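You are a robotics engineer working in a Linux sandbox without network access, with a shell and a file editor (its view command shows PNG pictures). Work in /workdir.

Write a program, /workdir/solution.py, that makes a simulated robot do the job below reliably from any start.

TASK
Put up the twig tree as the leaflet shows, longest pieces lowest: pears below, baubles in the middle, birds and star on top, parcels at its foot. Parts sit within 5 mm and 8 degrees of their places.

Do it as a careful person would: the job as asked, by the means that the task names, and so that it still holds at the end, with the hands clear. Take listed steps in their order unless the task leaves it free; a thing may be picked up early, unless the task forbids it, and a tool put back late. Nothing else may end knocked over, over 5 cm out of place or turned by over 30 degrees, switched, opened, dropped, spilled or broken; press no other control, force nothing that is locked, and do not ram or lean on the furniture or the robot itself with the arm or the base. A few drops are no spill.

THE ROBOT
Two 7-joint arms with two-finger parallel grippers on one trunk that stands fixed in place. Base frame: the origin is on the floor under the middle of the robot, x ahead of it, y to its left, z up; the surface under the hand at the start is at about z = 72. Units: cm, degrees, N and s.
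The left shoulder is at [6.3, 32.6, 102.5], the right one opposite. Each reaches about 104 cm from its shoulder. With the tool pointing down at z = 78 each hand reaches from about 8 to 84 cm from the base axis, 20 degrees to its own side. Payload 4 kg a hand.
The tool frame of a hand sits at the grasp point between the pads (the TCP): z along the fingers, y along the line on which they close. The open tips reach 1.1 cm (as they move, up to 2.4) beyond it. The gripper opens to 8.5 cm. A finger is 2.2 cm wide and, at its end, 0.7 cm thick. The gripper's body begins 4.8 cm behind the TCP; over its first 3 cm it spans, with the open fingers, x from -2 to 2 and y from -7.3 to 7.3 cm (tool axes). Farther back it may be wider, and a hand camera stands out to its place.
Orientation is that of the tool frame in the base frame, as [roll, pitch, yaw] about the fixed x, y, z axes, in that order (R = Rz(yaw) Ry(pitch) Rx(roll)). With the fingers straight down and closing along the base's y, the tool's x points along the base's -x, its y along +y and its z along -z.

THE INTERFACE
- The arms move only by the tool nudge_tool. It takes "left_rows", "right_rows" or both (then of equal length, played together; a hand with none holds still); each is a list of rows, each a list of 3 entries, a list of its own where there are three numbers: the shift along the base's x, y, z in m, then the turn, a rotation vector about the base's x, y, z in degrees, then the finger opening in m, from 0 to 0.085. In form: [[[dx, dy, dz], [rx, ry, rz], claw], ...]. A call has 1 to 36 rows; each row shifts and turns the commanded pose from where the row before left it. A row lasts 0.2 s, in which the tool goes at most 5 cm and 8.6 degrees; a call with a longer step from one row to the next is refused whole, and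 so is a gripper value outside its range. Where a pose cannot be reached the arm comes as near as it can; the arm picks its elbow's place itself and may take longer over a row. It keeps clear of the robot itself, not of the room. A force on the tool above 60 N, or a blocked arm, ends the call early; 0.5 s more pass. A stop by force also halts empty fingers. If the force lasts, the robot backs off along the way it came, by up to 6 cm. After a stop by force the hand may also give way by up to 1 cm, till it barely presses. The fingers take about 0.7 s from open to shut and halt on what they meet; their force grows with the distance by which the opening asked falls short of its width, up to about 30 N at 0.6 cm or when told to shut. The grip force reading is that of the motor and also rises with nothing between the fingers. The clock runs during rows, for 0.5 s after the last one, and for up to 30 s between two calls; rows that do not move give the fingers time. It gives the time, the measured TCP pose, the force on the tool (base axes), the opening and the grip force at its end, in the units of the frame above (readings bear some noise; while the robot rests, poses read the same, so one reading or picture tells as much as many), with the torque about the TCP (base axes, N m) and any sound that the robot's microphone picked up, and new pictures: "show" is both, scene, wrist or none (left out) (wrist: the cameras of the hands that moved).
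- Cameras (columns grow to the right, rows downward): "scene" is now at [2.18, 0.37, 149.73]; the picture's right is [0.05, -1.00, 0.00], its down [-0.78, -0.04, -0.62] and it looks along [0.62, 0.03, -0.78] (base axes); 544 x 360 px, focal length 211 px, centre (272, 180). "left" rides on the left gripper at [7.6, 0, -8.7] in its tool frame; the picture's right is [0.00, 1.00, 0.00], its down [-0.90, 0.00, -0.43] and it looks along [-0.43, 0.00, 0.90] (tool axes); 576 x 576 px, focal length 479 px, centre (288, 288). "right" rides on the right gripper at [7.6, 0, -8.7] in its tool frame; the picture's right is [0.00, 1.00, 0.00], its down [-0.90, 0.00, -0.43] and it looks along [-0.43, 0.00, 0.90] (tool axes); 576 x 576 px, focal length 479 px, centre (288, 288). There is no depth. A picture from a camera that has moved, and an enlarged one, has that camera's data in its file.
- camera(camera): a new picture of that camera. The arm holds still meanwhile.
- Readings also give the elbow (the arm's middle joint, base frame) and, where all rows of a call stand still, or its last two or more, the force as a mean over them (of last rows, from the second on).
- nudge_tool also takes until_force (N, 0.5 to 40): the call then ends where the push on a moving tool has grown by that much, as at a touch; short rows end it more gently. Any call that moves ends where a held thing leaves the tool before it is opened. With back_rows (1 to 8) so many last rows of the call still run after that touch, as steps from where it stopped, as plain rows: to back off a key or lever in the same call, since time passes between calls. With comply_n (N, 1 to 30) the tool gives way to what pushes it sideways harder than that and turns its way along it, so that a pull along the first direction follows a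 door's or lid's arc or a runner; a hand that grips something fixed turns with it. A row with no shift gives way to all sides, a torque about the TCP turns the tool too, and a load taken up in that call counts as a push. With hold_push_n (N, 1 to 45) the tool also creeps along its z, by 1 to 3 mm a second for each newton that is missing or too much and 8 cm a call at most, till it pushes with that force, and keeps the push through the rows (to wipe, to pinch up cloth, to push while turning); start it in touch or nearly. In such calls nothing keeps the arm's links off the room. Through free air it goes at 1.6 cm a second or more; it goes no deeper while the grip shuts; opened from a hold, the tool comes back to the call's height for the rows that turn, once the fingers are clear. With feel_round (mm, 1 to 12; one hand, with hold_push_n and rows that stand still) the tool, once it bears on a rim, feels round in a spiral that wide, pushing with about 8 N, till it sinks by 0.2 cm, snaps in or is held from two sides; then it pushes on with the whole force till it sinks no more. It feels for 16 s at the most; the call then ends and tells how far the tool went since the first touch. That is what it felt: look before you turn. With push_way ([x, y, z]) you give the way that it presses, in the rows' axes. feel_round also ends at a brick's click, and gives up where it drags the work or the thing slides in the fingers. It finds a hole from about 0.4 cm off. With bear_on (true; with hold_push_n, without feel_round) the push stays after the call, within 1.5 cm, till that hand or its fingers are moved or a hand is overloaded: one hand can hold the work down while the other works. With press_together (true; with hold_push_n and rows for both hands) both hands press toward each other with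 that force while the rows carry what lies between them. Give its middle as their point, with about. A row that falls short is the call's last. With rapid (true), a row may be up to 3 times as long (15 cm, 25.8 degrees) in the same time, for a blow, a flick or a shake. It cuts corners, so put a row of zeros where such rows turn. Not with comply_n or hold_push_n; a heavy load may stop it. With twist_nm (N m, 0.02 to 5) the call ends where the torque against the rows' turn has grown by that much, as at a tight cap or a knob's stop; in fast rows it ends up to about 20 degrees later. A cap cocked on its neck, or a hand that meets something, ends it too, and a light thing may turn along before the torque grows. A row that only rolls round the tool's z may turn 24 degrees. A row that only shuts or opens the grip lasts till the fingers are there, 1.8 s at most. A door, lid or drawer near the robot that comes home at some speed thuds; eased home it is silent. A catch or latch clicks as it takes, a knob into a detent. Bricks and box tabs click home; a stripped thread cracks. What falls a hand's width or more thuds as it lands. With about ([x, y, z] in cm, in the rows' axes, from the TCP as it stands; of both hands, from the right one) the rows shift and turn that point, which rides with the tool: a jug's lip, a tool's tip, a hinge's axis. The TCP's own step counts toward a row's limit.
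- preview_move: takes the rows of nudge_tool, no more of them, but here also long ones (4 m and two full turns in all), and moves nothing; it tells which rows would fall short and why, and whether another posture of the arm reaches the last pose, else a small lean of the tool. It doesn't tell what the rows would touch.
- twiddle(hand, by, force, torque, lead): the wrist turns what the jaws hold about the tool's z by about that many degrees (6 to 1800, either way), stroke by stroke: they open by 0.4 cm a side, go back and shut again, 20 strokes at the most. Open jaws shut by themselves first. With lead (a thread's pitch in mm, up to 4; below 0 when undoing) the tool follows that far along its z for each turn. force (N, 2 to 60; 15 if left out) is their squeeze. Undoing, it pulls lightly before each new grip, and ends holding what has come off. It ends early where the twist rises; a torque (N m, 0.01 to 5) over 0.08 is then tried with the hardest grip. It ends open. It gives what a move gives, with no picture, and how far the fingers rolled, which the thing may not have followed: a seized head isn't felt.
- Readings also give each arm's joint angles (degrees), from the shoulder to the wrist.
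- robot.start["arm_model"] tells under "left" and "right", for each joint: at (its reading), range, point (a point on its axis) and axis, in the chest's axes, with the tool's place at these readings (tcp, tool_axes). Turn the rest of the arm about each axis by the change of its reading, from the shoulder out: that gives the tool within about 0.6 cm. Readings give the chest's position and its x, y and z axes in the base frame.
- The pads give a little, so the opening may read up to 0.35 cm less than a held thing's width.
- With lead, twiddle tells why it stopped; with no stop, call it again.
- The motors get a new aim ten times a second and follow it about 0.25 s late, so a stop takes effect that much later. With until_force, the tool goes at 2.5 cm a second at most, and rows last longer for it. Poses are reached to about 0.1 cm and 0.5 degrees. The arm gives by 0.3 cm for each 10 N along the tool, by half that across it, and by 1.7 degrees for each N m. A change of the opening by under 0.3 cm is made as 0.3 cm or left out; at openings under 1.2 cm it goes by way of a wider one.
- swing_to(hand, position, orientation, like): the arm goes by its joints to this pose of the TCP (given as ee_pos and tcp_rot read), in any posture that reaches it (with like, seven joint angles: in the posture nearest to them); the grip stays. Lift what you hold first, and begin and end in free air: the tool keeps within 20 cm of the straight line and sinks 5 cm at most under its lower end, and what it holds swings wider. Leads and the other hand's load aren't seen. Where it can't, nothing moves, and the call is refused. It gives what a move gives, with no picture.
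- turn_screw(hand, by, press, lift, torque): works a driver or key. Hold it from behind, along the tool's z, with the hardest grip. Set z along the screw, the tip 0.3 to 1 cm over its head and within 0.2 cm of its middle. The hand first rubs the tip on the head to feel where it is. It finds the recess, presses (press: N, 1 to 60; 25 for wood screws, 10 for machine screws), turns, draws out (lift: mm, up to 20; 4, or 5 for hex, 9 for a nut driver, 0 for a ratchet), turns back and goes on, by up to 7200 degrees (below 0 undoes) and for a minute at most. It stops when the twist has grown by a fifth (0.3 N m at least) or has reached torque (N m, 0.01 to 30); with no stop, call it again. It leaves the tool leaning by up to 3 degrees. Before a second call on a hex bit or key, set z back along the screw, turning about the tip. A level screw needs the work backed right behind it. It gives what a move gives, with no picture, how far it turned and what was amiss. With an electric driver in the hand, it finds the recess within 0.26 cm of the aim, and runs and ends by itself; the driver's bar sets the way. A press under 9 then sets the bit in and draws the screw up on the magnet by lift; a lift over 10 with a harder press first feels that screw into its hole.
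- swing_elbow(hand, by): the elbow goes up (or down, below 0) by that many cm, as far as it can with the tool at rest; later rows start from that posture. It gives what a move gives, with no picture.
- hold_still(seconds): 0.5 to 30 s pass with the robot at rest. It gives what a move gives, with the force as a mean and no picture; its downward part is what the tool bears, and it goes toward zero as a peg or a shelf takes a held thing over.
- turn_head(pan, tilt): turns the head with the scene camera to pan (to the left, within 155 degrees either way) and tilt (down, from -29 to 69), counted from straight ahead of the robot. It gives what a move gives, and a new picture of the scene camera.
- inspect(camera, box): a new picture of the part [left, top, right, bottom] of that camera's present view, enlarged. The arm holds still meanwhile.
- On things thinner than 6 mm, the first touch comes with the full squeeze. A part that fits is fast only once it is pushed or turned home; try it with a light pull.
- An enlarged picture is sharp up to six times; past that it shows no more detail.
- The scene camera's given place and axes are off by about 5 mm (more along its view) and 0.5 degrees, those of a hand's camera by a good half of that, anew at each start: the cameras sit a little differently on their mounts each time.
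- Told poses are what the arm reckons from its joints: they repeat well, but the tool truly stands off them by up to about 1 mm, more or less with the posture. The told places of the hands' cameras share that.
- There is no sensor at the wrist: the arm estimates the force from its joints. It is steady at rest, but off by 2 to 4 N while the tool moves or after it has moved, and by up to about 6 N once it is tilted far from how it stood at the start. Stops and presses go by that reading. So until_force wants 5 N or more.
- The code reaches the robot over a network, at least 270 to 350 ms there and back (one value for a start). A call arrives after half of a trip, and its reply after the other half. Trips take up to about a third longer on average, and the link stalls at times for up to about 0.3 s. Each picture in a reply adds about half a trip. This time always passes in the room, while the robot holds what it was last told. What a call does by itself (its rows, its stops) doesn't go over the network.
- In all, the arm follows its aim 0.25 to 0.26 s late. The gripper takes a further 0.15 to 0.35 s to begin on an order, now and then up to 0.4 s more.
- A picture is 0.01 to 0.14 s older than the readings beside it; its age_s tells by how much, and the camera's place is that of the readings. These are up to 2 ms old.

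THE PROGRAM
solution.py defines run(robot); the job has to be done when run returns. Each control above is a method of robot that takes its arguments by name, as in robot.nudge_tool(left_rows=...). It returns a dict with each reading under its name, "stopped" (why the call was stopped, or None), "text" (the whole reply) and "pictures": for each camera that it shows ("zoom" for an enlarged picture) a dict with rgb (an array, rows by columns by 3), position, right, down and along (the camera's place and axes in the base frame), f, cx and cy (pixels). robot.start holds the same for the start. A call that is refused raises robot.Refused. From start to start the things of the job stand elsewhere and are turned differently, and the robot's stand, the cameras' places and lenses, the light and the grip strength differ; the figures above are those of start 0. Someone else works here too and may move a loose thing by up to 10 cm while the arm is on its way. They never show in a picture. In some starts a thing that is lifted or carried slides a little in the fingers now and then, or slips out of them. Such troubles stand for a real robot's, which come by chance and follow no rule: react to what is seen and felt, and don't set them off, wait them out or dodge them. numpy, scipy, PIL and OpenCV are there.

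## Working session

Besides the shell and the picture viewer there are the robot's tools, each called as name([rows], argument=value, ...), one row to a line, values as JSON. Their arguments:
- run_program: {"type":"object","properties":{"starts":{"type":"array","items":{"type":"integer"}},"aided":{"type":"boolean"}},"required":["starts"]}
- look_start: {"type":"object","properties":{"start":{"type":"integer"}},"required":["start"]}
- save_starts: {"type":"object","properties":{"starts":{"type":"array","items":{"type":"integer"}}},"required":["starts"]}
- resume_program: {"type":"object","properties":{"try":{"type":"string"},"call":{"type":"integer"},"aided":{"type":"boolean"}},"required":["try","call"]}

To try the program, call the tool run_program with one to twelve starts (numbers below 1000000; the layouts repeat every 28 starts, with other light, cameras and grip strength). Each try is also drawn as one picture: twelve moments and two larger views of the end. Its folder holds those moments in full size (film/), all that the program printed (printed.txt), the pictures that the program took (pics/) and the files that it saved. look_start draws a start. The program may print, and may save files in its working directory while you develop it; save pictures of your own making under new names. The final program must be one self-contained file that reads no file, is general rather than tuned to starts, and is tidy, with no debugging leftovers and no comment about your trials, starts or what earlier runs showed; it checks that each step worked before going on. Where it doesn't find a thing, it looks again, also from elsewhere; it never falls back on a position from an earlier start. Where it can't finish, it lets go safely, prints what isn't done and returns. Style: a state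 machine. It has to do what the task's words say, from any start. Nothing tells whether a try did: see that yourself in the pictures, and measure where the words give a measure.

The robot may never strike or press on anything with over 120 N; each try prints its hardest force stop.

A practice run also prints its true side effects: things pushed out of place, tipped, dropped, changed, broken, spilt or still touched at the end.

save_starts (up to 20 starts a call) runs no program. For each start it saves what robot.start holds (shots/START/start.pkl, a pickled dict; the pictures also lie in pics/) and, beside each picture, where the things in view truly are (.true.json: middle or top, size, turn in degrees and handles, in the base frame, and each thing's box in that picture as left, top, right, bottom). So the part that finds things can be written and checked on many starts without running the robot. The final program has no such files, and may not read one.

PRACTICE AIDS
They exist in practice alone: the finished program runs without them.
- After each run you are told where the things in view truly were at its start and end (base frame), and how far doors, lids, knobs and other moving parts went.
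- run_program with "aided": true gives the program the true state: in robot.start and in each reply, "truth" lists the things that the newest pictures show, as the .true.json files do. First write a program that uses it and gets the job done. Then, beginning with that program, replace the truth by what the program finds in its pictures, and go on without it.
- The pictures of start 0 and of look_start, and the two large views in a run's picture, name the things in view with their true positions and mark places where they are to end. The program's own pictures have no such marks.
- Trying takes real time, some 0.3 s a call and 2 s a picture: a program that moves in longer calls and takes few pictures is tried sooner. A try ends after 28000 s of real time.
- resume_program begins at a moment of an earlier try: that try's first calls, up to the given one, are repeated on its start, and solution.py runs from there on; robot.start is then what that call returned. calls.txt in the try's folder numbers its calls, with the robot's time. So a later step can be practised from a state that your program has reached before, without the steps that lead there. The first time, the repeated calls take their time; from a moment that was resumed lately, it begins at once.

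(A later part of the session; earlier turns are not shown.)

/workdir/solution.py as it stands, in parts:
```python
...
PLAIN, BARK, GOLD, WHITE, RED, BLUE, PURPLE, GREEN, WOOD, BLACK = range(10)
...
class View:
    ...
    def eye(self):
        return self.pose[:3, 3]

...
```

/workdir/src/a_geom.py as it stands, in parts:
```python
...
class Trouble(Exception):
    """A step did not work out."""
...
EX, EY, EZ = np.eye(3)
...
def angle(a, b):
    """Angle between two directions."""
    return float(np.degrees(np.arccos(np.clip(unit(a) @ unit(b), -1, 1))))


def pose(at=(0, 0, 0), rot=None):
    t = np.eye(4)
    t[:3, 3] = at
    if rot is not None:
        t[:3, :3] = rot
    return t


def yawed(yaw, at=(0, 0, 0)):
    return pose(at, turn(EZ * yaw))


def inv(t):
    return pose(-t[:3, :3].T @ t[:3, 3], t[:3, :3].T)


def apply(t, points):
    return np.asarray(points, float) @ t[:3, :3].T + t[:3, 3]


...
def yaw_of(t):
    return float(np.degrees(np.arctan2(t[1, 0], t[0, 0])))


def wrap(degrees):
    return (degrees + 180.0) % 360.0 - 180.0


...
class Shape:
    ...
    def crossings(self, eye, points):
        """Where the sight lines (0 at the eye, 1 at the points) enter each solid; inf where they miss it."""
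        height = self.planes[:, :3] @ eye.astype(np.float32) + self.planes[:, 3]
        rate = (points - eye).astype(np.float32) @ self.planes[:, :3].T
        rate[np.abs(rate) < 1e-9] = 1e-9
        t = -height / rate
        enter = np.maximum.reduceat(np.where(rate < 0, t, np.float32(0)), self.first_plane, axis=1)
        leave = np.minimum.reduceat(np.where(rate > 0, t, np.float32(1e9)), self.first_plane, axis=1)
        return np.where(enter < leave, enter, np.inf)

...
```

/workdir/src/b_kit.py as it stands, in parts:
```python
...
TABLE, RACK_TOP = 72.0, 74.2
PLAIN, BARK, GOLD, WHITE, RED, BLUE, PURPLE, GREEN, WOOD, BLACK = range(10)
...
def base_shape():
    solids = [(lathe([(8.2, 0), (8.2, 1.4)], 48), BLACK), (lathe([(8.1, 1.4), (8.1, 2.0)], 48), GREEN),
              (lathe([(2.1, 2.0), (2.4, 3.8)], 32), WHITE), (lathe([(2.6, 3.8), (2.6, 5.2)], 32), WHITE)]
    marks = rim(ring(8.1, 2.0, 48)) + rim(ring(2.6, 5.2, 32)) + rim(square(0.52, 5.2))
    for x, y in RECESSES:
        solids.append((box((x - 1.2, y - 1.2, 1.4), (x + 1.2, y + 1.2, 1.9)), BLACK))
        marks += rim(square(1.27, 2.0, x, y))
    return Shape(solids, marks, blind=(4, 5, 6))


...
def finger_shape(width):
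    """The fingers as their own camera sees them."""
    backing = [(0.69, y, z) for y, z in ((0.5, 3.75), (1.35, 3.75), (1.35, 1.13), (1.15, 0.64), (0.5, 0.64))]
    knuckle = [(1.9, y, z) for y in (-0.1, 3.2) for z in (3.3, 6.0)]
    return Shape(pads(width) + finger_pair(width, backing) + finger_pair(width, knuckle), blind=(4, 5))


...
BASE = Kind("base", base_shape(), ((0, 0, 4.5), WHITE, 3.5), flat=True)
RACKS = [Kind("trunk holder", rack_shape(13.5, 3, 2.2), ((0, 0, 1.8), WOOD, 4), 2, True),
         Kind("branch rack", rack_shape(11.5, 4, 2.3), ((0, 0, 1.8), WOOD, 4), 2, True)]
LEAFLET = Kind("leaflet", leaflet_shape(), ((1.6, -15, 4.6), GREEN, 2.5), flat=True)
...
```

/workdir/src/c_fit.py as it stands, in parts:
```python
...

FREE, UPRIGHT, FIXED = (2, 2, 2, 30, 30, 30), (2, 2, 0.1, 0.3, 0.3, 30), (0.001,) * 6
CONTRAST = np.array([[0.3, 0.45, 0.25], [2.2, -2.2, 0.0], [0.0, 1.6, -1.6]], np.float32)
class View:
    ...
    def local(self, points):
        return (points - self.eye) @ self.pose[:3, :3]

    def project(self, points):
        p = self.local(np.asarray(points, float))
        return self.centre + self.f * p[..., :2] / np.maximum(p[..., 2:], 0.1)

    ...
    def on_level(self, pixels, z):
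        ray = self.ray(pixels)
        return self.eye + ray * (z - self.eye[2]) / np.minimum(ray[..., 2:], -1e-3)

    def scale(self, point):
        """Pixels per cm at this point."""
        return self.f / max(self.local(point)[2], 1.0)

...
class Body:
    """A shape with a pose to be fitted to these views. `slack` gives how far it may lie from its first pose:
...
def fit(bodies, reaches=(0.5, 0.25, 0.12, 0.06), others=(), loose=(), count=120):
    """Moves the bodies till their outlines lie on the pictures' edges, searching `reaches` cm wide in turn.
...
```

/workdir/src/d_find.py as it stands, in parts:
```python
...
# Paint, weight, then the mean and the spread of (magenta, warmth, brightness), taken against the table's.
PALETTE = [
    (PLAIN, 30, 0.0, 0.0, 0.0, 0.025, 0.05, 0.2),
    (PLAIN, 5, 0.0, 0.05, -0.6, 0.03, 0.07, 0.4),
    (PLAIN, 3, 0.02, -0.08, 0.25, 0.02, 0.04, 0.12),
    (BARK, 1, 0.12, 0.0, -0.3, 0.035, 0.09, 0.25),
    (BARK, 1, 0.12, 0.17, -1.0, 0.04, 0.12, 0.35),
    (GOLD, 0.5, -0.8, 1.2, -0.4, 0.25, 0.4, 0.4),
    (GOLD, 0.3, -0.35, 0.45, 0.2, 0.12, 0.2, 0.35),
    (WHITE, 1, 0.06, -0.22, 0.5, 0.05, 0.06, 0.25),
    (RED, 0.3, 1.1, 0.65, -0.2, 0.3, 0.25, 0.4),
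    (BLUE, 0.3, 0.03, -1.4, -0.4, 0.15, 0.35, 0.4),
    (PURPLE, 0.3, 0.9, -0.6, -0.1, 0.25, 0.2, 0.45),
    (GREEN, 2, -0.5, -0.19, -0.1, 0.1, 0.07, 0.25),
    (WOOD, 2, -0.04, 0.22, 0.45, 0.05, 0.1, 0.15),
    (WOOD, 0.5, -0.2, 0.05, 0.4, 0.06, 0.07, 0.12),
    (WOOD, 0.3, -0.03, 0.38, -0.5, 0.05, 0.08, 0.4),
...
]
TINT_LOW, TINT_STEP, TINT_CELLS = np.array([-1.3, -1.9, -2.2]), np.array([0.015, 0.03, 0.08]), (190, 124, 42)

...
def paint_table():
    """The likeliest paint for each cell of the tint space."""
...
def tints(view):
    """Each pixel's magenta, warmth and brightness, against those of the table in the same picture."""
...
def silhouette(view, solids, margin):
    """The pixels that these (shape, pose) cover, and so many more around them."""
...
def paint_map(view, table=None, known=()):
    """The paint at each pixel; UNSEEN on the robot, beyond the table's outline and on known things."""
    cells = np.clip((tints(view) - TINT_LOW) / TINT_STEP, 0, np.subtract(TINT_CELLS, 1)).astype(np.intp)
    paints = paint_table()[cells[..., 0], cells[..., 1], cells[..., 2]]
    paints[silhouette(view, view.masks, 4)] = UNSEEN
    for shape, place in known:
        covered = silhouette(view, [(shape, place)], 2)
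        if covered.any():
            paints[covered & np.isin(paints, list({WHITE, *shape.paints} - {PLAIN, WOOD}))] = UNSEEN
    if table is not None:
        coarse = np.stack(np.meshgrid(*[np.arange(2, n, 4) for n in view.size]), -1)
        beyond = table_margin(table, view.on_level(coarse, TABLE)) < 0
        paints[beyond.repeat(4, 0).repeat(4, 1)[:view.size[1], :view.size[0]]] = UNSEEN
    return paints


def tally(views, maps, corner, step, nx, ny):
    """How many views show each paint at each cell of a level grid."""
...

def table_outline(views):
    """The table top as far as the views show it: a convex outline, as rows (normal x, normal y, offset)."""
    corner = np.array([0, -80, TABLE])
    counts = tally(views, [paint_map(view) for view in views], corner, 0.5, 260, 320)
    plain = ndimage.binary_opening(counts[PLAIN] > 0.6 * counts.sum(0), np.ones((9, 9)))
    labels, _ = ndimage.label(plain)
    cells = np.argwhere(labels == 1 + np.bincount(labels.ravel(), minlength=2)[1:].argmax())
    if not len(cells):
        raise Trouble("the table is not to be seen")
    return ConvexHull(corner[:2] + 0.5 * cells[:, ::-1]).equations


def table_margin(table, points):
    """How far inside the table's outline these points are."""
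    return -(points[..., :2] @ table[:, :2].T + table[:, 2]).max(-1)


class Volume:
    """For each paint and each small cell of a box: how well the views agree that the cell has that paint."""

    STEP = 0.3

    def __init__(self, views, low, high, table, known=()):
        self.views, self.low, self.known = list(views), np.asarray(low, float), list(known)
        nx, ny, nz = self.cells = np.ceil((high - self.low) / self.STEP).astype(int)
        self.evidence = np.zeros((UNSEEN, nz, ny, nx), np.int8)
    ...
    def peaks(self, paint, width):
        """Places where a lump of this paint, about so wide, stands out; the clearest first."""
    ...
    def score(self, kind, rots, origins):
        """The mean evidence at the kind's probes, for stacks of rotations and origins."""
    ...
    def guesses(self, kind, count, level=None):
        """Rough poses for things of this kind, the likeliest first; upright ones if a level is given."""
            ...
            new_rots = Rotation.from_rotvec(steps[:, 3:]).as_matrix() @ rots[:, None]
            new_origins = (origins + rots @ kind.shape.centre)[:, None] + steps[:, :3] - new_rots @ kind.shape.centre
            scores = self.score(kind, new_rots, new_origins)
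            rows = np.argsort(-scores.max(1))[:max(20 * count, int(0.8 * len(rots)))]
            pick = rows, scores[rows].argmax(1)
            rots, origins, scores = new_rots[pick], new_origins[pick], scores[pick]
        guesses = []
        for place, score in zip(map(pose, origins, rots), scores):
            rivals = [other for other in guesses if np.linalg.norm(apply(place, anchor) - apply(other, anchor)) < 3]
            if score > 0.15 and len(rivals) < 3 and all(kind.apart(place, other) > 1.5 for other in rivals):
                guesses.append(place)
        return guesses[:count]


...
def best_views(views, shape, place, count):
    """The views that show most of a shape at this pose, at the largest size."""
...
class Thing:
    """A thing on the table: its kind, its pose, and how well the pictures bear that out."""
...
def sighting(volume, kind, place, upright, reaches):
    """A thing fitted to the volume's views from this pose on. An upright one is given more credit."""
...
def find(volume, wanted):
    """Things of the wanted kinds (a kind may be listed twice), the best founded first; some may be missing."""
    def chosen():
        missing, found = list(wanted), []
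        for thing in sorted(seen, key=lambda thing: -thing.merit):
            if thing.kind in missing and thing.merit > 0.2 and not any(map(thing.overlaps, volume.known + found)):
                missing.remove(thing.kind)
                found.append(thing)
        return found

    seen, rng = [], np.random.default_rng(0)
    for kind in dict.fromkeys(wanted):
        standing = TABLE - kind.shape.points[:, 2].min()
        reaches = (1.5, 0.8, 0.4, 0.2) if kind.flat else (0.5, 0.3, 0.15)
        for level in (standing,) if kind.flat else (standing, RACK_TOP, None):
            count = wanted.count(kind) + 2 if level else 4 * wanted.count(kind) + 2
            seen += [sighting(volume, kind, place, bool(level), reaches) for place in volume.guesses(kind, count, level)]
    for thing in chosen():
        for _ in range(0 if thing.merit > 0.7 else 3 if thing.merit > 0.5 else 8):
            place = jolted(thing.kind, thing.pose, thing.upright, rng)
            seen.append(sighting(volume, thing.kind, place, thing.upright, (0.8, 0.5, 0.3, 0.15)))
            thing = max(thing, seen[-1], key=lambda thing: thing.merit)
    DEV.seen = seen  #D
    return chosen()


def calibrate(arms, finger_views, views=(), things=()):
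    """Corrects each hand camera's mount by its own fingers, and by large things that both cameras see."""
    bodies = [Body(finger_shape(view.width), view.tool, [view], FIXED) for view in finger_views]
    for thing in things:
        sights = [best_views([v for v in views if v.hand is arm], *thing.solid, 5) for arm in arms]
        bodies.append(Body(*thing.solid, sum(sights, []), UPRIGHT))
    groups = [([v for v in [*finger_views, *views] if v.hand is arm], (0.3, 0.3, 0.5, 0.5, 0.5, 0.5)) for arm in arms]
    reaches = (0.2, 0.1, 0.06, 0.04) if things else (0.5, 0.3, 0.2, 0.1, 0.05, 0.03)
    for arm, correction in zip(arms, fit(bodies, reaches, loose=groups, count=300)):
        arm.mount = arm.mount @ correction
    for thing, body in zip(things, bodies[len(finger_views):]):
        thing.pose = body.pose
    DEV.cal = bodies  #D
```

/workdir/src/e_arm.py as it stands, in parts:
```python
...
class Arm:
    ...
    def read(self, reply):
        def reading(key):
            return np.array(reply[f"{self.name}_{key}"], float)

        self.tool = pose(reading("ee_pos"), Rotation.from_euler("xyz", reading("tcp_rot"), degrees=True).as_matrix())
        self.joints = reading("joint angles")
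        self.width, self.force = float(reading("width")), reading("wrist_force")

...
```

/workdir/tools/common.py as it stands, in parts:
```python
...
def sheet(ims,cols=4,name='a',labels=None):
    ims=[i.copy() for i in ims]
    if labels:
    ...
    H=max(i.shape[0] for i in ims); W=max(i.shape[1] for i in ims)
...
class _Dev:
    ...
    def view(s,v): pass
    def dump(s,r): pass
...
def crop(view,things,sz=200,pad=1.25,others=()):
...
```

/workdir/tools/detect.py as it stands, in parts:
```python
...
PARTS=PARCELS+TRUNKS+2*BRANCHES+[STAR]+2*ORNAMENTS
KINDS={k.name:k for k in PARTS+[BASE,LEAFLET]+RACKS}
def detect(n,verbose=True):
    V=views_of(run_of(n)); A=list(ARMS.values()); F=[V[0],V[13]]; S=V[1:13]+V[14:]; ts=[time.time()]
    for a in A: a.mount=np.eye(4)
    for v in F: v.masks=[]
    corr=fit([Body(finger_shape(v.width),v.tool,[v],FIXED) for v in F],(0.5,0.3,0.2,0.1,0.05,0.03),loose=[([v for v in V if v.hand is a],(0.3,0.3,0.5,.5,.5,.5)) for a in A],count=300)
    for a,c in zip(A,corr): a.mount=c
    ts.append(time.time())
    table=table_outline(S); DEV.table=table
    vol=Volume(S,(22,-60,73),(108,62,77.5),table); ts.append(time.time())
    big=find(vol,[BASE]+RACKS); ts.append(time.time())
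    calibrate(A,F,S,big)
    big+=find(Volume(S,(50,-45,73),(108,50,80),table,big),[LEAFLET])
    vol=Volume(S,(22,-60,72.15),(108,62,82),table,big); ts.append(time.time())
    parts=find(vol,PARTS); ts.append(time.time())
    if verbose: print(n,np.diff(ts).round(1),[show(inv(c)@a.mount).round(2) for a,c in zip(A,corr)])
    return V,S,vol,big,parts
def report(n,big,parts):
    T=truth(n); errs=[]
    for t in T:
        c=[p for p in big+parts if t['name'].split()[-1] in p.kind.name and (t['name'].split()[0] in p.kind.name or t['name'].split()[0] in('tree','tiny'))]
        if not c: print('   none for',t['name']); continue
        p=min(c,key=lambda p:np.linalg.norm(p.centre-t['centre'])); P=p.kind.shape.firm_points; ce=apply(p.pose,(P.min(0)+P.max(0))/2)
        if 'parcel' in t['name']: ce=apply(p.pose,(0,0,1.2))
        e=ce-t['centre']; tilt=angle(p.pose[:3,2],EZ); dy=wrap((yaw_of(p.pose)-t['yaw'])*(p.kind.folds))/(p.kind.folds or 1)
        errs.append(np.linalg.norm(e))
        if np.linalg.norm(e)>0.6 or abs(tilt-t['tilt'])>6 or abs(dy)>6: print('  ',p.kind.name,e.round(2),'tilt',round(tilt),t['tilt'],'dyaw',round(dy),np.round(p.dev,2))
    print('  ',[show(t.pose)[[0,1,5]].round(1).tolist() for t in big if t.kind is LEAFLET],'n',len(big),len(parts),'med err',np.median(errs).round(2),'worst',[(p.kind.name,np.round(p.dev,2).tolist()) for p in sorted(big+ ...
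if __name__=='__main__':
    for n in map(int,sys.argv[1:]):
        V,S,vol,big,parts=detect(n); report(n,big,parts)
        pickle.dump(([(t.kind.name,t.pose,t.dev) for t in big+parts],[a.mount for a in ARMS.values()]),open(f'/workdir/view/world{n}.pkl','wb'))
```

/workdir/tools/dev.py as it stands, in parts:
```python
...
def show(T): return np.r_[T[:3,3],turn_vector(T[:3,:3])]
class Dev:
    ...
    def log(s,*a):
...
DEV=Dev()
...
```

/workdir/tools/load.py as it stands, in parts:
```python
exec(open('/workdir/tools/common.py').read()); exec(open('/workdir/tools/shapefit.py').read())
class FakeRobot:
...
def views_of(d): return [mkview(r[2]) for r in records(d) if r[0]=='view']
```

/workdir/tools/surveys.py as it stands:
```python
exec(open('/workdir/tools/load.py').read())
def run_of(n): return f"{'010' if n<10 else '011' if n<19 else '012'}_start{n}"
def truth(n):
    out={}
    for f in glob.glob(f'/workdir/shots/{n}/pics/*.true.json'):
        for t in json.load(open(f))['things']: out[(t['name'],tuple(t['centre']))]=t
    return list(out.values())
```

```bash
cd /workdir && cat > /tmp/t.py <<'E'
__name__='x'; exec(open('/workdir/tools/detect.py').read())
V=views_of(run_of(8)); S=V[1:13]+V[14:]
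table=table_outline(S)
vol=Volume(S,(22,-60,73),(108,62,77.5),table)
for k in [BASE]+RACKS:
    g=vol.guesses(k,3,72.); print(k.name,[show(p) for p in g], vol.peaks(*k.anchor[1:])[:2])
print(vol.score(BASE,np.eye(3),np.array([60.7,-0.3,72])))
for p in g: print(len(best_views(S,k.shape,p,5)), sighting(vol,k,p,True,(1.5,.8,.4,.2)).dev)
print([ (t.kind.name,t.merit) for t in find(vol,[BASE]+RACKS)], [(t.kind.name,t.dev) for t in DEV.seen])
E
python3 /tmp/t.py 2>&1 | cut -c1-400
```

```text
base [array([ 61.03 ,  -0.623,  72.   ,   0.   ,   0.   , -81.589]), array([ 61.508,  -0.106,  72.   ,   0.   ,   0.   , -27.127]), array([  61.134,    0.101,   72.   ,   -0.   ,   -0.   , -136.247])] [[60.7 -0.3 76.9]
 [88.6  0.  74.5]]
trunk holder [array([  62.075,   21.725,   72.   ,   -0.   ,   -0.   , -165.278]), array([63.116, 23.078, 72.   ,  0.   ,  0.   ,  7.391]), array([63.07 , 20.915, 72.   ,  0.   ,  0.   ,  9.051])] [[ 59.2  20.7  74.8]
 [ 54.4 -18.3  74.2]]
branch rack [array([62.382, 22.397, 72.   ,  0.   ,  0.   , 10.798]), array([  60.951,   21.225,   72.   ,   -0.   ,   -0.   , -169.318]), array([64.732, 22.585, 72.   ,  0.   ,  0.   , 12.655])] [[ 59.2  20.7  74.8]
 [ 54.4 -18.3  74.2]]
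0.4228313253012048
5 (0.8797836303710938, np.float64(0.7322212824821471))
5 (0.7843358516693115, np.float64(0.749864601135254))
5 (0.6212464570999146, np.float64(0.7044605979919434))
[('branch rack', np.float64(0.8212861753107266)), ('base', np.float64(0.3746179521348857))] [('base', (0.5537815690040588, np.float64(0.34937993543693824))), ('base', (0.37306785583496094, np.float64(0.4654819277108434))), ('base', (0.36076125502586365, np.float64(0.4674096385542169))), ('trunk holder', (0.1069326400756836, np.float64(0.8295))), ('trunk holder', (0.32537779211997986, np.float64(0.
```

```bash
cd /workdir && python3 - <<'E'
s=open('src/a_geom.py').read()
s=s.replace("np.where(enter < leave, enter, np.inf)","np.where((0 < enter) & (enter < leave), enter, np.inf)"); open('src/a_geom.py','w').write(s)
s=open('src/b_kit.py').read()
s=s.replace("(8.2, 1.4)], 48), BLACK)","(8.2, 1.4)], 48), PLAIN)"); open('src/b_kit.py','w').write(s)
s=open('src/c_fit.py').read()
s=s.replace("(2, 2, 0.1, 0.3, 0.3, 30)","(2, 2, 0.05, 0.2, 0.2, 30)"); open('src/c_fit.py','w').write(s)
s=open('src/d_find.py').read()
a=s.index('def table_outline'); b=s.index('class Volume')
s=s[:a]+'''def table_outline(views):
    """The near right and far left corner of the table top, as far as the views show it."""
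    def extent(lines):
        return np.median([np.flatnonzero(line)[[0, -1]] for line in lines if line.any()], axis=0).astype(int)

    corner = np.array([0, -80, TABLE])
    counts = tally(views, [paint_map(view) for view in views], corner, 0.5, 260, 320)
    labels, count = ndimage.label(ndimage.binary_opening(counts[PLAIN] > 0.5 * counts.sum(0), np.ones((5, 5))))
    if not count:
        raise Trouble("the table is not to be seen")
    top = labels == 1 + np.bincount(labels.ravel())[1:].argmax()
    near, far = extent(top)
    return corner[:2] + 0.5 * np.column_stack([(near, far), extent(top.T[near + 6:near + 30])])


def table_margin(table, points):
    """How far inside the table's outline these points are."""
    return np.minimum(points[..., :2] - table[0], table[1] - points[..., :2]).min(-1)


'''+s[b:]
s=s.replace('''            rivals = [other for other in guesses if np.linalg.norm(apply(place, anchor) - apply(other, anchor)) < 3]
            if score > 0.15 and len(rivals) < 3 and''','''            rivals = [other for other in guesses if np.linalg.norm(apply(place, anchor) - apply(other, anchor)) < 2 * width + 1]
            if score > 0.15 and len(rivals) < 3 - upright and''')
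s=s.replace("count = wanted.count(kind) + 2 if level else 4 * wanted.count(kind) + 2","count = (2 if level else 4) * wanted.count(kind) + 2")
a=s.index('def calibrate')
s=s[:a]+'''MOUNT_SLACK = (0.4, 0.4, 0.6, 0.5, 0.5, 0.5)


def mount_by_fingers(view):
    """How a hand's camera really sits on its mount, from a view of its own fingers."""
    view.masks, found = [], []
    for offset in itertools.product((0, -0.4, 0.4), (0, -0.4, 0.4), (0,)):
        view.pose = view.told @ pose(offset)
        fingers = Body(finger_shape(view.width), view.tool, [view], FIXED)
        fit([fingers], (0.5, 0.3, 0.2, 0.1, 0.05, 0.03), loose=[([view], MOUNT_SLACK)], count=300)
        found.append((fingers.score, view.pose))
        if fingers.score > 0.88:
            break
    score, view.pose = max(found, key=lambda pair: pair[0])
    DEV.log("fingers", score, len(found))  #D
    return inv(view.told) @ view.pose


def refine_mounts(arms, finger_views, views, things):
    """Makes the two hand cameras agree, by their own fingers and by large things that both see."""
    bodies = [Body(finger_shape(view.width), view.tool, [view], FIXED) for view in finger_views]
    for thing in things:
        sights = [best_views([v for v in views if v.hand is arm], *thing.solid, 5) for arm in arms]
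        bodies.append(Body(*thing.solid, sum(sights, []), UPRIGHT))
    groups = [([v for v in finger_views + views if v.hand is arm], MOUNT_SLACK) for arm in arms]
    for arm, correction in zip(arms, fit(bodies, (0.2, 0.1, 0.06, 0.04), loose=groups, count=300)):
        arm.mount = arm.mount @ correction
    for thing, body in zip(things, bodies[len(finger_views):]):
        thing.pose = body.pose
'''
open('src/d_find.py','w').write(s)
s=open('tools/detect.py').read()
a=s.index("    for a in A: a.mount=np.eye(4)"); b=s.index("    ts.append(time.time())\n    table")
s=s[:a]+'''    for a,v in zip(A,F): a.mount=mount_by_fingers(v)
    for v in S: v.pose=v.told@v.hand.mount
'''+s[b:]
s=s.replace("calibrate(A","refine_mounts(A").replace("    if verbose: print(n,np.diff(ts).round(1),[show(inv(c)@a.mount).round(2) for a,c in zip(A,corr)])\n","    DEV.ts=ts[-1]-ts[0]\n")
a=s.index("def report"); b=s.index("if __name__")
s=s[:a]+'''def report(n,big,parts):
    T=truth(n); errs=[]; bad=[]
    for t in T:
        c=[p for p in big+parts if t['name'].split()[-1] in p.kind.name and (t['name'].split()[0] in p.kind.name or t['name'].split()[0] in('tree','tiny'))]
        if not c: continue
        p=min(c,key=lambda p:np.linalg.norm(p.centre-t['centre'])); P=p.kind.shape.firm_points; ce=apply(p.pose,(P.min(0)+P.max(0))/2)
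        if 'parcel' in t['name']: ce=apply(p.pose,(0,0,1.2))
        e=np.linalg.norm(ce-t['centre']); tilt=angle(p.pose[:3,2],EZ); dy=wrap((yaw_of(p.pose)-t['yaw'])*(p.kind.folds))/(p.kind.folds or 1)
        errs.append(e)
        if e>0.6 or abs(tilt-t['tilt'])>6 or abs(dy)>6: bad.append(f"{t['name']} e{e:.1f} t{tilt:.0f}/{t['tilt']} y{dy:.0f}")
    miss=[BASE,LEAFLET]+RACKS+PARTS
    for p in big+parts: miss.remove(p.kind)
    print(n,f'{DEV.ts:.0f}s e{np.median(errs):.2f}','MISS'*bool(miss),*[k.name for k in miss],'|',*bad[:4],'|',*[f'{p.kind.name} {p.dev[0]:.2f}/{p.dev[1]:.2f}' for p in big+parts if p.dev[0]<0.55],flush=True)
'''+s[b:]
open('tools/detect.py','w').write(s)
E
cat > tools/all.sh <<'E'
(python3 $1 $(seq 0 2 27) > /tmp/a.txt 2>&1 & python3 $1 $(seq 1 2 27) > /tmp/b.txt 2>&1; wait); cat /tmp/a.txt /tmp/b.txt | sort -n | cut -c1-${2:-220}
E
bash tools/all.sh tools/detect.py
```

```text
0 21s e0.16 MISS leaflet white parcel | tiny parcel e8.1 t0/0 y41 |
1 20s e0.17 MISS leaflet | tiny parcel e0.1 t179/0 y0 | medium branch 0.52/0.57
2 19s e0.17 MISS leaflet | short branch e0.2 t77/90 y1 |
3 21s e0.13 MISS leaflet | tree pear e0.2 t16/0 y0 |
4 20s e0.13 MISS leaflet short branch | tiny parcel e0.5 t0/0 y36 tree pear e0.3 t19/0 y0 tree pear e0.3 t22/0 y0 | medium trunk piece 0.29/0.66 red parcel 0.37/0.38
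5 24s e0.15 MISS long branch | long branch e7.1 t26/26 y178 tree pear e0.2 t15/0 y0 |
6 20s e0.09 MISS leaflet medium branch | tiny parcel e7.4 t0/0 y-7 medium branch e19.6 t91/43 y-153 short branch e22.4 t54/90 y-10 | short branch 0.39/0.48 white parcel 0.33/0.42
7 19s e0.12 MISS leaflet medium branch | tiny parcel e11.9 t0/0 y6 tree pear e0.3 t32/0 y0 tree pear e0.6 t48/0 y0 medium branch e29.3 t43/90 y66 | white parcel 0.31/0.30
8 18s e0.17 MISS leaflet long branch | tree pear e0.1 t6/0 y0 long branch e15.4 t27/26 y-62 |
9 20s e0.15 MISS leaflet | medium branch e0.1 t0/23 y3 tree bauble e0.3 t44/0 y0 | medium branch 0.45/0.42
10 22s e0.19 MISS leaflet | tree pear e0.2 t20/0 y0 |
11 21s e0.09 MISS leaflet long branch | long branch e10.6 t26/26 y90 tree pear e0.5 t36/0 y0 tree pear e0.7 t45/0 y0 medium branch e29.9 t56/43 y-80 | medium branch 0.26/0.60
12 20s e0.19 MISS leaflet white parcel medium branch | tiny parcel e19.7 t1/0 y28 tree pear e0.2 t11/0 y0 medium branch e44.5 t91/42 y-110 | medium trunk piece 0.32/0.71
13 20s e0.15 MISS leaflet | tiny parcel e15.3 t0/0 y7 short branch e0.1 t77/90 y1 | white parcel 0.39/0.36
14 22s e0.08 MISS leaflet white parcel | tree base e0.1 t0/0 y58 tiny parcel e20.0 t0/0 y33 long branch e10.7 t26/26 y124 tree pear e0.4 t33/0 y0 | long branch 0.42/0.34
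15 19s e0.17 MISS leaflet white parcel | tiny parcel e13.8 t0/0 y8 long trunk piece e33.3 t0/0 y51 tree pear e0.2 t13/0 y0 medium trunk piece e33.3 t1/0 y-53 | long trunk piece 0.29/0.46
16 19s e0.26 MISS leaflet | tree pear e0.5 t22/0 y0 |
17 13s e0.18 MISS leaflet white parcel | tiny parcel e15.3 t0/0 y3 tree pear e0.5 t32/0 y0 tree pear e0.5 t37/0 y0 |
18 13s e0.17 MISS long branch | tiny parcel e20.7 t0/0 y33 long branch e24.1 t26/26 y158 tree pear e0.6 t46/0 y0 medium branch e30.2 t30/43 y42 | star 0.54/0.68 white parcel 0.45/0.52 medium branch 0.46/0.45
19 13s e0.16 MISS leaflet long branch short branch | long branch e20.0 t0/26 y-174 |
20 13s e0.08 MISS leaflet | |
21 12s e0.14  | tree pear e0.6 t40/0 y0 | trunk holder 0.55/0.65
22 12s e0.12 MISS leaflet | tree pear e0.1 t9/0 y0 | star 0.46/0.72
23 11s e0.18 MISS leaflet white parcel | tiny parcel e7.6 t0/0 y29 tree pear e1.4 t32/115 y0 tree pear e0.2 t19/0 y0 |
24 12s e0.13 MISS leaflet long branch | long branch e35.9 t27/26 y178 tree pear e0.7 t40/0 y0 |
25 12s e0.13 MISS leaflet | tree pear e0.2 t20/0 y0 tree pear e0.6 t44/0 y0 |
26 13s e0.16 MISS leaflet medium branch | tiny parcel e7.0 t0/0 y29 medium branch e46.7 t91/43 y2 | white parcel 0.33/0.47
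27 11s e0.15 MISS leaflet medium branch | tree pear e0.4 t21/0 y0 medium branch e17.0 t65/43 y-22 |
```

```bash
cd /workdir && cat > tools/train.py <<'E'
__name__='x'; exec(open('/workdir/tools/detect.py').read())
def load_world(n):
    things,mounts=pickle.load(open(f'/workdir/view/world{n}.pkl','rb')); V=views_of(run_of(n))
    for v in V: v.pose=v.told@mounts[v.hand.name=='right']
    out=[]
    for nm,p,d in things: out.append(Thing(KINDS[nm],p)); out[-1].dev=d
    return V[1:13]+V[14:],out
def labels(v,things):
    L=np.full(v.rgb.shape[:2],255,np.uint8); items=[]
    for t in things:
        for k,(P,paint) in enumerate(zip(t.kind.shape.solids,t.kind.shape.paints)):
            W=apply(t.pose,P)
            if v.local(W)[:,2].min()<3: continue
            ok=t.dev[0]>0.65 and k in t.kind.shape.firm
            d=np.linalg.norm(W.mean(0)-v.eye)
            if t.kind.flat: d=1000-W[:,2].max()-(1 if k>3 else 0)
            if not t.kind.flat and paint==WHITE and 'parcel' not in t.kind.name and W[:,2].mean()>72.8 and angle(t.pose[:3,2],EZ)<5 and t.pose[2,3]>73.9: continue
            if paint==PLAIN: ok=False
            items.append((d,W,paint if ok else 254))
    for d,W,paint in sorted(items,key=lambda i:-i[0]):
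        loop=cv2.convexHull(v.project(W).round().astype(np.int32)); cv2.fillConvexPoly(L,loop,int(paint)); cv2.polylines(L,[loop],True,254,2)
    for t in things:
        if 'parcel' in t.kind.name:
            for a,b,_ in t.kind.shape.marks[4:]:
                p=v.project(apply(t.pose,[a,b])).round().astype(int); cv2.line(L,tuple(p[0].tolist()),tuple(p[1].tolist()),254,int(0.6*v.scale(t.centre))+1)
    L[silhouette(v,v.masks,12)]=254
    return L
rng=np.random.default_rng(0); data={}
for n in range(28):
    S,things=load_world(n); table=table_outline(S)
    if not any(t.kind.name=='white parcel' and t.dev[0]>0.65 for t in things):
        things=[t for t in things if t.kind.name!='white parcel']
        for t in truth(n):
            if t['name']=='tiny parcel' and all(np.linalg.norm(x.centre-t['centre'])>1 for x in things):
                p=yawed(t['yaw'],np.subtract(t['centre'],[0,0,1.2])); b=Body(PARCELS[1].shape,p,best_views(S,PARCELS[1].shape,p,5),UPRIGHT); fit([b])
                things.append(Thing(PARCELS[1],b.pose)); things[-1].dev=(b.score,0); print(n,'white',round(b.score,2),end='; ')
    for v in S[n%2::2]:
        L=labels(v,things); f=tints(v); pix=np.stack(np.meshgrid(np.arange(576),np.arange(576)),-1)
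        ys,xs=np.nonzero(L==255); k=rng.integers(len(ys),size=3000); W=v.on_level(np.column_stack([xs[k],ys[k]]),72)
        near=ndimage.binary_dilation(L<254,iterations=14)&(L==255); y2,x2=np.nonzero(near); 
        ok=(table_margin(table,W)>2)&(W[:,1]<55)&((W[:,0]<72)|(np.abs(W[:,1])>40)); data.setdefault(0,[]).append(f[ys[k],xs[k]][ok])
        if len(y2): k=rng.integers(len(y2),size=600); W=v.on_level(np.column_stack([x2[k],y2[k]]),72); data[0].append(f[y2[k],x2[k]][W[:,0]<72])
        for p in range(1,10):
            x=f[L==p]
            if len(x): data.setdefault(p,[]).append(x[rng.permutation(len(x))[:400]])
        wp=[t for t in things if t.kind.name=='white parcel']
        if wp: x=f[(L==WHITE)&silhouette(v,[wp[0].solid],0)]; data.setdefault(11,[]).append(x); data[WHITE].append(x)
        br=[t.solid for t in things if 'branch' in t.kind.name and not t.kind.flat]; x=f[(L==GOLD)&silhouette(v,br,0)]; data.setdefault(12,[]).append(x); data[GOLD]=data.get(GOLD,[])+[x]
data={p:np.vstack(x) for p,x in data.items()}; pickle.dump(data,open('/workdir/view/paints.pkl','wb')); print({p:len(x) for p,x in data.items()})
E
python3 tools/train.py && cat > /tmp/t.py <<'E'
exec(open('/workdir/tools/common.py').read())
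data=pickle.load(open('/workdir/view/paints.pkl','rb')); rng=np.random.default_rng(0)
def gmm(x,K):
    x=x[rng.permutation(len(x))[:30000]].astype(float); _,lab,C=cv2.kmeans((x/[0.05,0.1,0.3]).astype(np.float32),K,None,(3,50,0.001),3,cv2.KMEANS_PP_CENTERS)
    R=np.eye(K)[lab[:,0]]; U=np.ones_like(R)
    for it in range(40):
        w=R.mean(0); mu=((R*U).T@x)/(R*U).sum(0)[:,None]; sd=np.sqrt(np.array([((R*U)[:,k,None]*(x-mu[k])**2).sum(0)/R[:,k].sum() for k in range(K)]))+0.002
        far=(((x[:,None]-mu)/sd)**2).sum(2); p=w/sd.prod(1)*(1+far/10)**-6.5; R=p/p.sum(1,keepdims=True); U=13/(10+far)
    return w,mu,sd
names='PLAIN BARK GOLD WHITE RED BLUE PURPLE GREEN WOOD BLACK'.split()
for p,K in enumerate((4,3,3,3,2,2,2,2,4,2)):
    for w,m,s in zip(*gmm(data[p],K)): print(names[p],round(w,2),m.round(2),s.round(3))
def cls(x):
    c=np.clip((x-TINT_LOW)/TINT_STEP,0,np.subtract(TINT_CELLS,1)).astype(int); return paint_table()[tuple(c.T)]
for p in data: print(p,(np.bincount(cls(data[p]),minlength=10)/len(data[p])*100).round(1))
E
python3 /tmp/t.py
```

```text
0 white 0.87; 6 white 0.89; 7 white 0.87; 12 white 0.91; 13 white 0.91; 14 white 0.87; 15 white 0.87; 17 white 0.8; 18 white 0.87; 23 white 0.88; 26 white 0.84; {0: 789199, 1: 110548, 2: 146436, 3: 98220, 8: 106539, 11: 20362, 12: 44067, 6: 19939, 7: 62534, 9: 46232, 4: 51478, 5: 54054}
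PLAIN 0.58 [-0.01  0.02 -0.01] [0.013 0.023 0.055]
PLAIN 0.24 [ 0.02 -0.04  0.07] [0.014 0.028 0.093]
PLAIN 0.01 [-0.01  0.14 -0.62] [0.057 0.121 0.424]
PLAIN 0.17 [ 0.01 -0.   -0.3 ] [0.019 0.039 0.153]
BARK 0.68 [ 0.13 -0.02 -0.3 ] [0.022 0.058 0.203]
BARK 0.04 [ 0.14  0.07 -1.78] [0.095 0.145 0.596]
BARK 0.28 [ 0.12  0.13 -0.89] [0.035 0.093 0.186]
GOLD 0.24 [-0.25  0.23  0.45] [0.092 0.158 0.183]
GOLD 0.37 [-0.88  1.4  -0.72] [0.169 0.218 0.194]
GOLD 0.39 [-0.41  0.7  -0.28] [0.089 0.147 0.241]
WHITE 0.64 [ 0.06 -0.23  0.66] [0.024 0.031 0.127]
WHITE 0.08 [-0.02  0.03 -0.54] [0.043 0.106 0.248]
WHITE 0.28 [-0.   -0.13 -0.03] [0.049 0.046 0.207]
RED 0.68 [ 1.31  0.9  -0.63] [0.181 0.125 0.289]
RED 0.32 [0.91 0.44 0.06] [0.141 0.116 0.138]
BLUE 0.25 [ 0.01 -0.88  0.36] [0.06  0.204 0.122]
BLUE 0.75 [ 0.03 -1.37 -0.69] [0.065 0.23  0.363]
PURPLE 0.49 [ 0.99 -0.62  0.16] [0.115 0.035 0.083]
PURPLE 0.51 [ 1.15 -0.56 -0.64] [0.143 0.073 0.235]
GREEN 0.65 [-0.56 -0.17 -0.21] [0.052 0.028 0.146]
GREEN 0.35 [-0.44 -0.22 -0.07] [0.06  0.02  0.081]
WOOD 0.45 [-0.03  0.17  0.47] [0.019 0.038 0.066]
WOOD 0.27 [-0.04  0.26  0.25] [0.021 0.044 0.112]
WOOD 0.07 [-0.12  0.04  0.44] [0.041 0.068 0.088]
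WOOD 0.2 [-0.06  0.36 -0.23] [0.027 0.081 0.246]
BLACK 0.72 [ 0.07 -0.34 -0.43] [0.021 0.025 0.173]
BLACK 0.28 [-0.17 -0.28 -0.47] [0.156 0.049 0.343]
0 [99.5  0.2  0.   0.   0.   0.   0.   0.   0.3  0. ]
1 [ 3.2 96.1  0.2  0.   0.   0.   0.   0.   0.4  0.1]
2 [ 1.5  0.  87.5  0.8  0.   0.   0.   0.1 10.2  0. ]
3 [31.5  0.2  0.1 66.2  0.   0.   0.   0.6  0.6  0.7]
8 [ 5.7  0.   0.3  0.   0.   0.   0.   0.  93.9  0. ]
11 [33.9  0.1  0.2 65.9  0.   0.   0.   0.   0.   0. ]
12 [ 1.6  0.  82.   0.5  0.   0.   0.   0.  15.8  0. ]
6 [ 0.1  0.   0.7  0.1  0.   0.  98.8  0.   0.3  0. ]
7 [  0.   0.   0.   0.   0.   0.   0. 100.   0.   0.]
9 [ 0.3  0.   0.1  0.   0.   0.   0.  14.6  0.1 84.9]
4 [ 0.   0.   0.   0.  99.8  0.   0.1  0.   0.   0. ]
5 [ 0.   0.   0.   0.3  0.  95.8  0.1  0.   0.   3.8]
```

```bash
cd /workdir && python3 - <<'E'
s=open('src/d_find.py').read()
a=s.index('PALETTE = ['); b=s.index('TINT_LOW,')
s=s[:a]+'''PALETTE = [
    (PLAIN, 20, -0.005, 0.015, 0.0, 0.018, 0.03, 0.1), (PLAIN, 8, 0.02, -0.04, 0.1, 0.016, 0.032, 0.12),
    (PLAIN, 6, 0.01, 0.0, -0.3, 0.021, 0.042, 0.2), (PLAIN, 0.5, -0.01, 0.1, -0.8, 0.03, 0.08, 0.4),
    (BARK, 1.4, 0.13, -0.02, -0.3, 0.028, 0.07, 0.25), (BARK, 0.8, 0.12, 0.13, -1.0, 0.04, 0.1, 0.35),
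    (GOLD, 0.3, -0.25, 0.23, 0.45, 0.09, 0.16, 0.2), (GOLD, 0.4, -0.41, 0.7, -0.28, 0.11, 0.17, 0.3),
    (GOLD, 0.4, -0.88, 1.4, -0.72, 0.2, 0.25, 0.3),
    (WHITE, 1, 0.06, -0.23, 0.6, 0.035, 0.04, 0.2), (WHITE, 1, 0.0, -0.14, -0.03, 0.045, 0.045, 0.22),
    (RED, 0.3, 1.3, 0.9, -0.63, 0.25, 0.2, 0.35), (RED, 0.3, 0.85, 0.44, 0.06, 0.2, 0.15, 0.25),
    (BLUE, 0.2, 0.01, -0.88, 0.36, 0.08, 0.2, 0.2), (BLUE, 0.3, 0.03, -1.37, -0.69, 0.1, 0.28, 0.4),
    (PURPLE, 0.3, 1.0, -0.6, -0.2, 0.2, 0.1, 0.5),
    (GREEN, 2, -0.52, -0.19, -0.15, 0.09, 0.05, 0.2), (GREEN, 0.3, -0.4, -0.15, -0.7, 0.15, 0.08, 0.4),
    (WOOD, 2, -0.035, 0.2, 0.4, 0.025, 0.055, 0.13), (WOOD, 0.4, -0.13, 0.04, 0.44, 0.05, 0.07, 0.09),
    (WOOD, 0.5, -0.06, 0.36, -0.23, 0.03, 0.08, 0.3), (BLACK, 1, 0.07, -0.33, -0.5, 0.04, 0.05, 0.35),
]
'''+s[b:]
s=s.replace('''    for shape, place in known:
        covered''','''    racks = [(shape, place) for shape, place in known if WOOD in shape.paints]
    if racks:
        paints[(paints == WOOD) & ~silhouette(view, racks, 3)] = GOLD
    for shape, place in known:
        covered''')
open('src/d_find.py','w').write(s)
E
cat > /tmp/t.py <<'E'
__name__='x'; exec(open('/workdir/tools/detect.py').read()); src=open('/workdir/tools/train.py').read(); exec(src[src.index('def load_world'):src.index('def labels')])
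COL=np.array([(128,128,128),(120,60,20),(255,200,0),(255,255,255),(255,0,0),(0,0,255),(160,0,255),(0,160,0),(255,170,130),(0,0,0),(0,255,255)],np.uint8)
ims=[]
for n in (0,2,14,24):
    S,things=load_world(n); table=table_outline(S); big=[t for t in things if t.kind.flat and t.kind is not LEAFLET]
    vol=Volume(S,(50,-45,73),(108,50,80),table,big); print(n,table.ravel(),vol.peaks(GREEN,2.5)[:3].round(1).tolist())
    find(vol,[LEAFLET]); print([(show(t.pose)[[0,1,5]].round(1).tolist(),np.round(t.dev,2).tolist()) for t in DEV.seen])
    ims+=[cv2.resize(x,(380,380),interpolation=cv2.INTER_AREA) for x in (S[21].rgb,COL[paint_map(S[21],table,[t.solid for t in big])])]
    print([(t.upright,np.round(t.dev,2).tolist(),t.pose[:3,3].round(1).tolist()) for vol in [Volume(S,(22,-60,72.15),(108,62,82),table,big)] for _ in [find(vol,[ORNAMENTS[0]]*2)] for t in DEV.seen[:6]])
sheet(ims,4)
E
python3 /tmp/t.py
```

```text
0 [ 25.5 -49.5 104.5  67. ] [[88.7, -5.4, 77.2], [86.3, -4.5, 79.3], [91.1, -6.0, 74.8]]
[([85.2, 10.0, -0.0], [0.69, 0.42]), ([73.9, -6.0, 84.8], [0.13, 0.18]), ([97.7, -8.4, -113.1], [0.16, 0.15]), ([96.0, -5.7, -136.0], [0.08, 0.17]), ([85.3, 9.9, 1.3], [0.41, 0.33]), ([85.2, 10.0, -0.1], [0.7, 0.45]), ([85.1, 10.0, -0.2], [0.69, 0.41]), ([85.3, 9.9, 1.5], [0.38, 0.32]), ([85.1, 10.0, -0.1], [0.69, 0.44]), ([85.1, 10.0, -0.1], [0.69, 0.44]), ([85.7, 7.1, 16.7], [0.19, -0.13]), ([86.3, 6.6, 23.8], [0.15, -0.17])]
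[(True, [0.25, 0.85], [69.0, -23.4, 72.0]), (True, [0.26, 0.85], [67.9, -17.8, 72.0]), (True, [0.2, 0.7], [81.2, -4.2, 72.0]), (True, [0.4, 0.61], [53.4, -21.4, 72.0]), (True, [0.3, 0.55], [48.9, -27.7, 72.0]), (True, [0.34, 0.48], [48.3, -0.5, 72.0])]
2 [ 25.  -59.5 100.   66.5] [[83.9, -14.7, 77.2], [81.8, -15.9, 79.0], [86.0, -15.6, 75.1]]
[([80.2, 0.0, 0.2], [0.61, 0.45]), ([82.4, 0.7, -8.7], [0.31, 0.22]), ([76.3, -15.1, 96.2], [0.14, 0.19]), ([91.2, -17.4, -138.0], [0.09, 0.2]), ([80.5, -0.1, 2.1], [0.33, 0.34]), ([80.2, 0.0, 0.3], [0.61, 0.45]), ([80.2, 0.0, 0.3], [0.61, 0.5]), ([80.5, -0.1, 2.2], [0.33, 0.36]), ([80.5, -0.1, 1.6], [0.29, 0.37]), ([80.3, -0.2, 2.4], [0.31, 0.36]), ([80.8, -3.0, 19.2], [0.19, -0.01]), ([81.3, -3.3, 22.4], [0.17, 0.01])]
[(True, [0.9, 0.81], [66.4, -22.7, 71.9]), (True, [0.28, 0.83], [63.3, -29.1, 72.0]), (True, [0.21, 0.61], [75.2, 0.7, 72.0]), (True, [0.15, 0.75], [50.1, -13.4, 72.0]), (True, [0.14, 0.72], [50.2, -15.3, 72.0]), (True, [0.29, 0.63], [38.1, -27.6, 72.0])]
14 [ 25.5 -54.5 105.   67.5] [[88.4, -8.7, 77.2], [88.1, -11.7, 77.8], [86.3, -10.2, 79.6]]
[([85.3, 5.0, -0.1], [0.65, 0.41]), ([85.3, 5.0, -0.1], [0.65, 0.41]), ([94.9, -10.7, -140.7], [0.08, 0.2]), ([80.9, -10.4, 92.8], [0.16, 0.25]), ([85.3, 5.0, -0.1], [0.67, 0.48]), ([85.3, 5.0, -0.2], [0.69, 0.45]), ([85.3, 5.0, -0.2], [0.69, 0.45]), ([85.3, 5.0, -0.2], [0.7, 0.45]), ([85.3, 5.0, -0.2], [0.69, 0.45]), ([85.3, 5.0, -0.2], [0.69, 0.45]), ([85.9, 2.3, 17.5], [0.15, 0.03]), ([86.2, 1.6, 22.5], [0.13, -0.03])]
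[(True, [0.8, 0.82], [71.6, -33.5, 72.0]), (True, [0.39, 0.84], [82.7, -20.1, 72.0]), (True, [0.2, 0.6], [83.2, -12.4, 72.0]), (True, [0.32, 0.65], [45.2, -19.6, 72.0]), (True, [0.42, 0.61], [58.9, -34.3, 72.0]), (True, [0.48, 0.48], [64.0, -25.2, 72.0])]
24 [ 25.  -59.5 100.   67. ] [[81.8, -12.9, 78.1], [79.7, -14.1, 79.6], [83.9, -13.8, 76.0]]
[([79.4, 2.1, -0.6], [0.56, 0.34]), ([67.4, -16.5, 94.0], [0.11, 0.25]), ([79.6, 2.1, 1.1], [0.28, 0.33]), ([79.3, 2.1, -0.5], [0.58, 0.35]), ([79.2, 2.2, -2.3], [0.26, 0.22]), ([79.6, 2.1, 1.3], [0.29, 0.35]), ([79.4, 2.2, -0.5], [0.53, 0.33]), ([79.4, 2.2, -0.5], [0.52, 0.31]), ([79.9, -0.5, 16.4], [0.2, -0.28]), ([80.4, -1.2, 21.4], [0.15, -0.29])]
[(True, [0.72, 0.8], [67.3, -22.9, 71.9]), (True, [0.89, 0.76], [64.9, -42.5, 72.0]), (True, [0.24, 0.68], [76.0, -15.3, 72.0]), (True, [0.26, 0.5], [37.7, -29.0, 72.0]), (True, [0.31, 0.49], [48.1, -38.1, 72.0]), (True, [0.37, 0.52], [43.1, -24.2, 72.0])]
```

View /workdir/view/a.png

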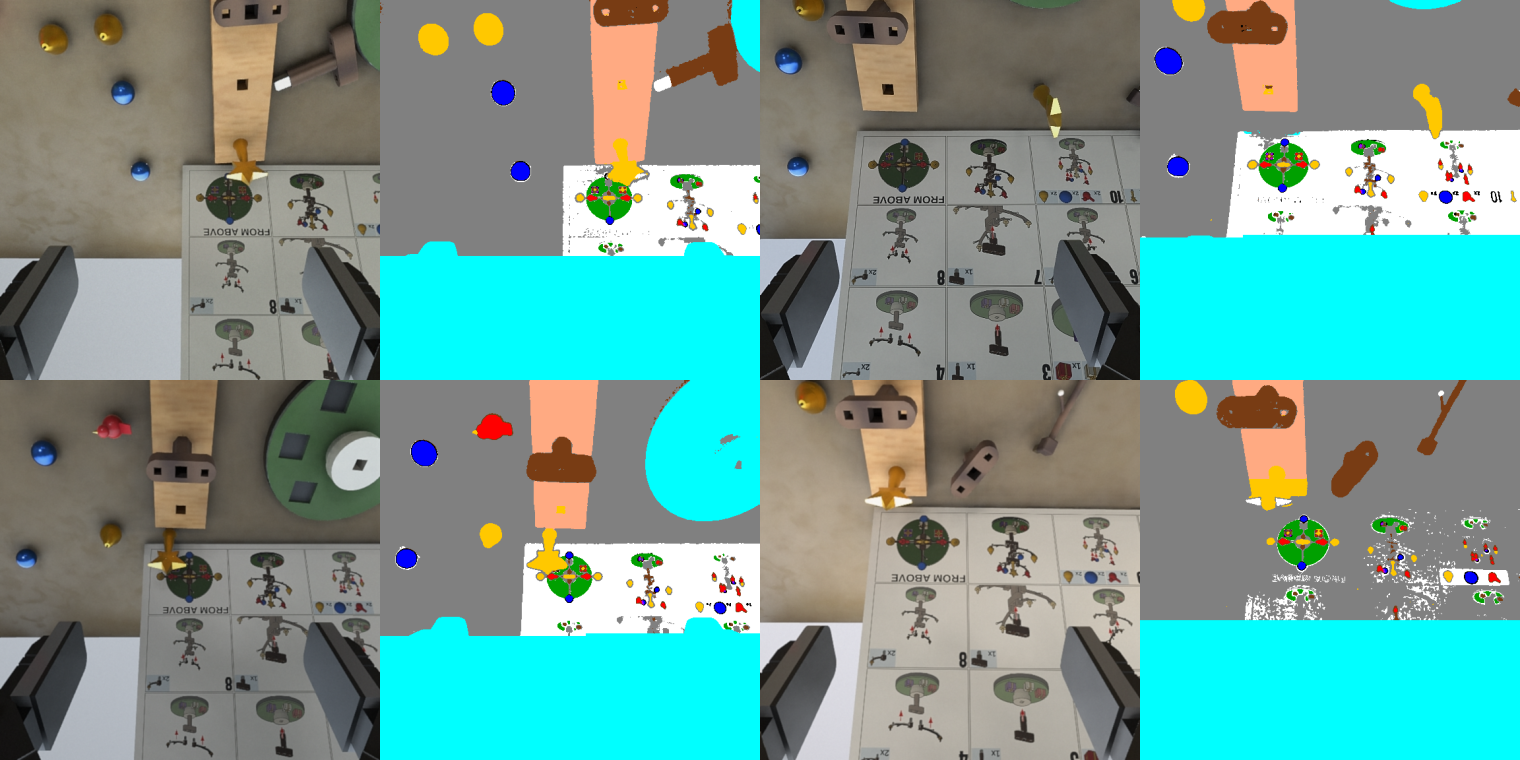

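```bash
cd /workdir && cat > /tmp/t.py <<'E'
__name__='x'; exec(open('/workdir/tools/detect.py').read()); src=open('/workdir/tools/train.py').read(); exec(src[src.index('def load_world'):src.index('def labels')])
S,things=load_world(0); table=table_outline(S); big=[t for t in things if t.kind.flat and t.kind is not LEAFLET]
print([t['centre'] for t in truth(0) if 'pear' in t['name']])
vol=Volume(S,(52,-40,72.15),(80,0,82),table,big); k=ORNAMENTS[0]; ims=[]
for g in vol.guesses(k,2,72.):
    vs=best_views(S,k.shape,g,5); print(g[:3,3],[v.eye.round().tolist() for v in vs]); ims+=[crop(v,[(k.shape,g)],160) for v in vs]
    b=Body(k.shape,g,vs,UPRIGHT)
    for r in (.5,.3,.15): fit([b],(r,)); print(show(b.pose),b.score)
    ims+=[crop(v,[(k.shape,b.pose)],160) for v in vs]
t=[t for t in big if t.kind is RACKS[0]][0]; print(t.dev); ims+=[crop(v,[t.solid],160,1.1) for v in best_views(S,*t.solid,5)]
sheet(ims,10)
E
python3 /tmp/t.py
```

```text
[[68.6, -17.8, 73.9], [69.5, -23.4, 73.9]]
[ 68.901 -23.373  72.   ] [[61.0, -10.0, 106.0], [61.0, -28.0, 106.0], [52.0, -28.0, 108.0], [52.0, -10.0, 108.0], [40.0, -28.0, 108.0]]
[  69.02   -23.349   71.995    0.      -0.005 -108.29 ] 0.2565933167934418
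[ 69.087 -23.34   71.993   0.006  -0.01  -94.705] 0.28490814566612244
[ 69.122 -23.354  71.99   -0.006  -0.004 -93.906] 0.2816796898841858
[ 67.811 -17.913  72.   ] [[61.0, -10.0, 106.0], [61.0, -28.0, 106.0], [52.0, -10.0, 108.0], [52.0, -28.0, 108.0], [40.0, -28.0, 108.0]]
[ 67.894 -17.911  72.003  -0.004  -0.001 -92.204] 0.25304678082466125
[ 67.888 -17.917  72.005  -0.001  -0.004 -84.717] 0.2526145875453949
[ 67.874 -17.921  72.008  -0.     -0.007 -85.768] 0.2740829288959503
(0.8298237323760986, np.float64(0.6485))
```

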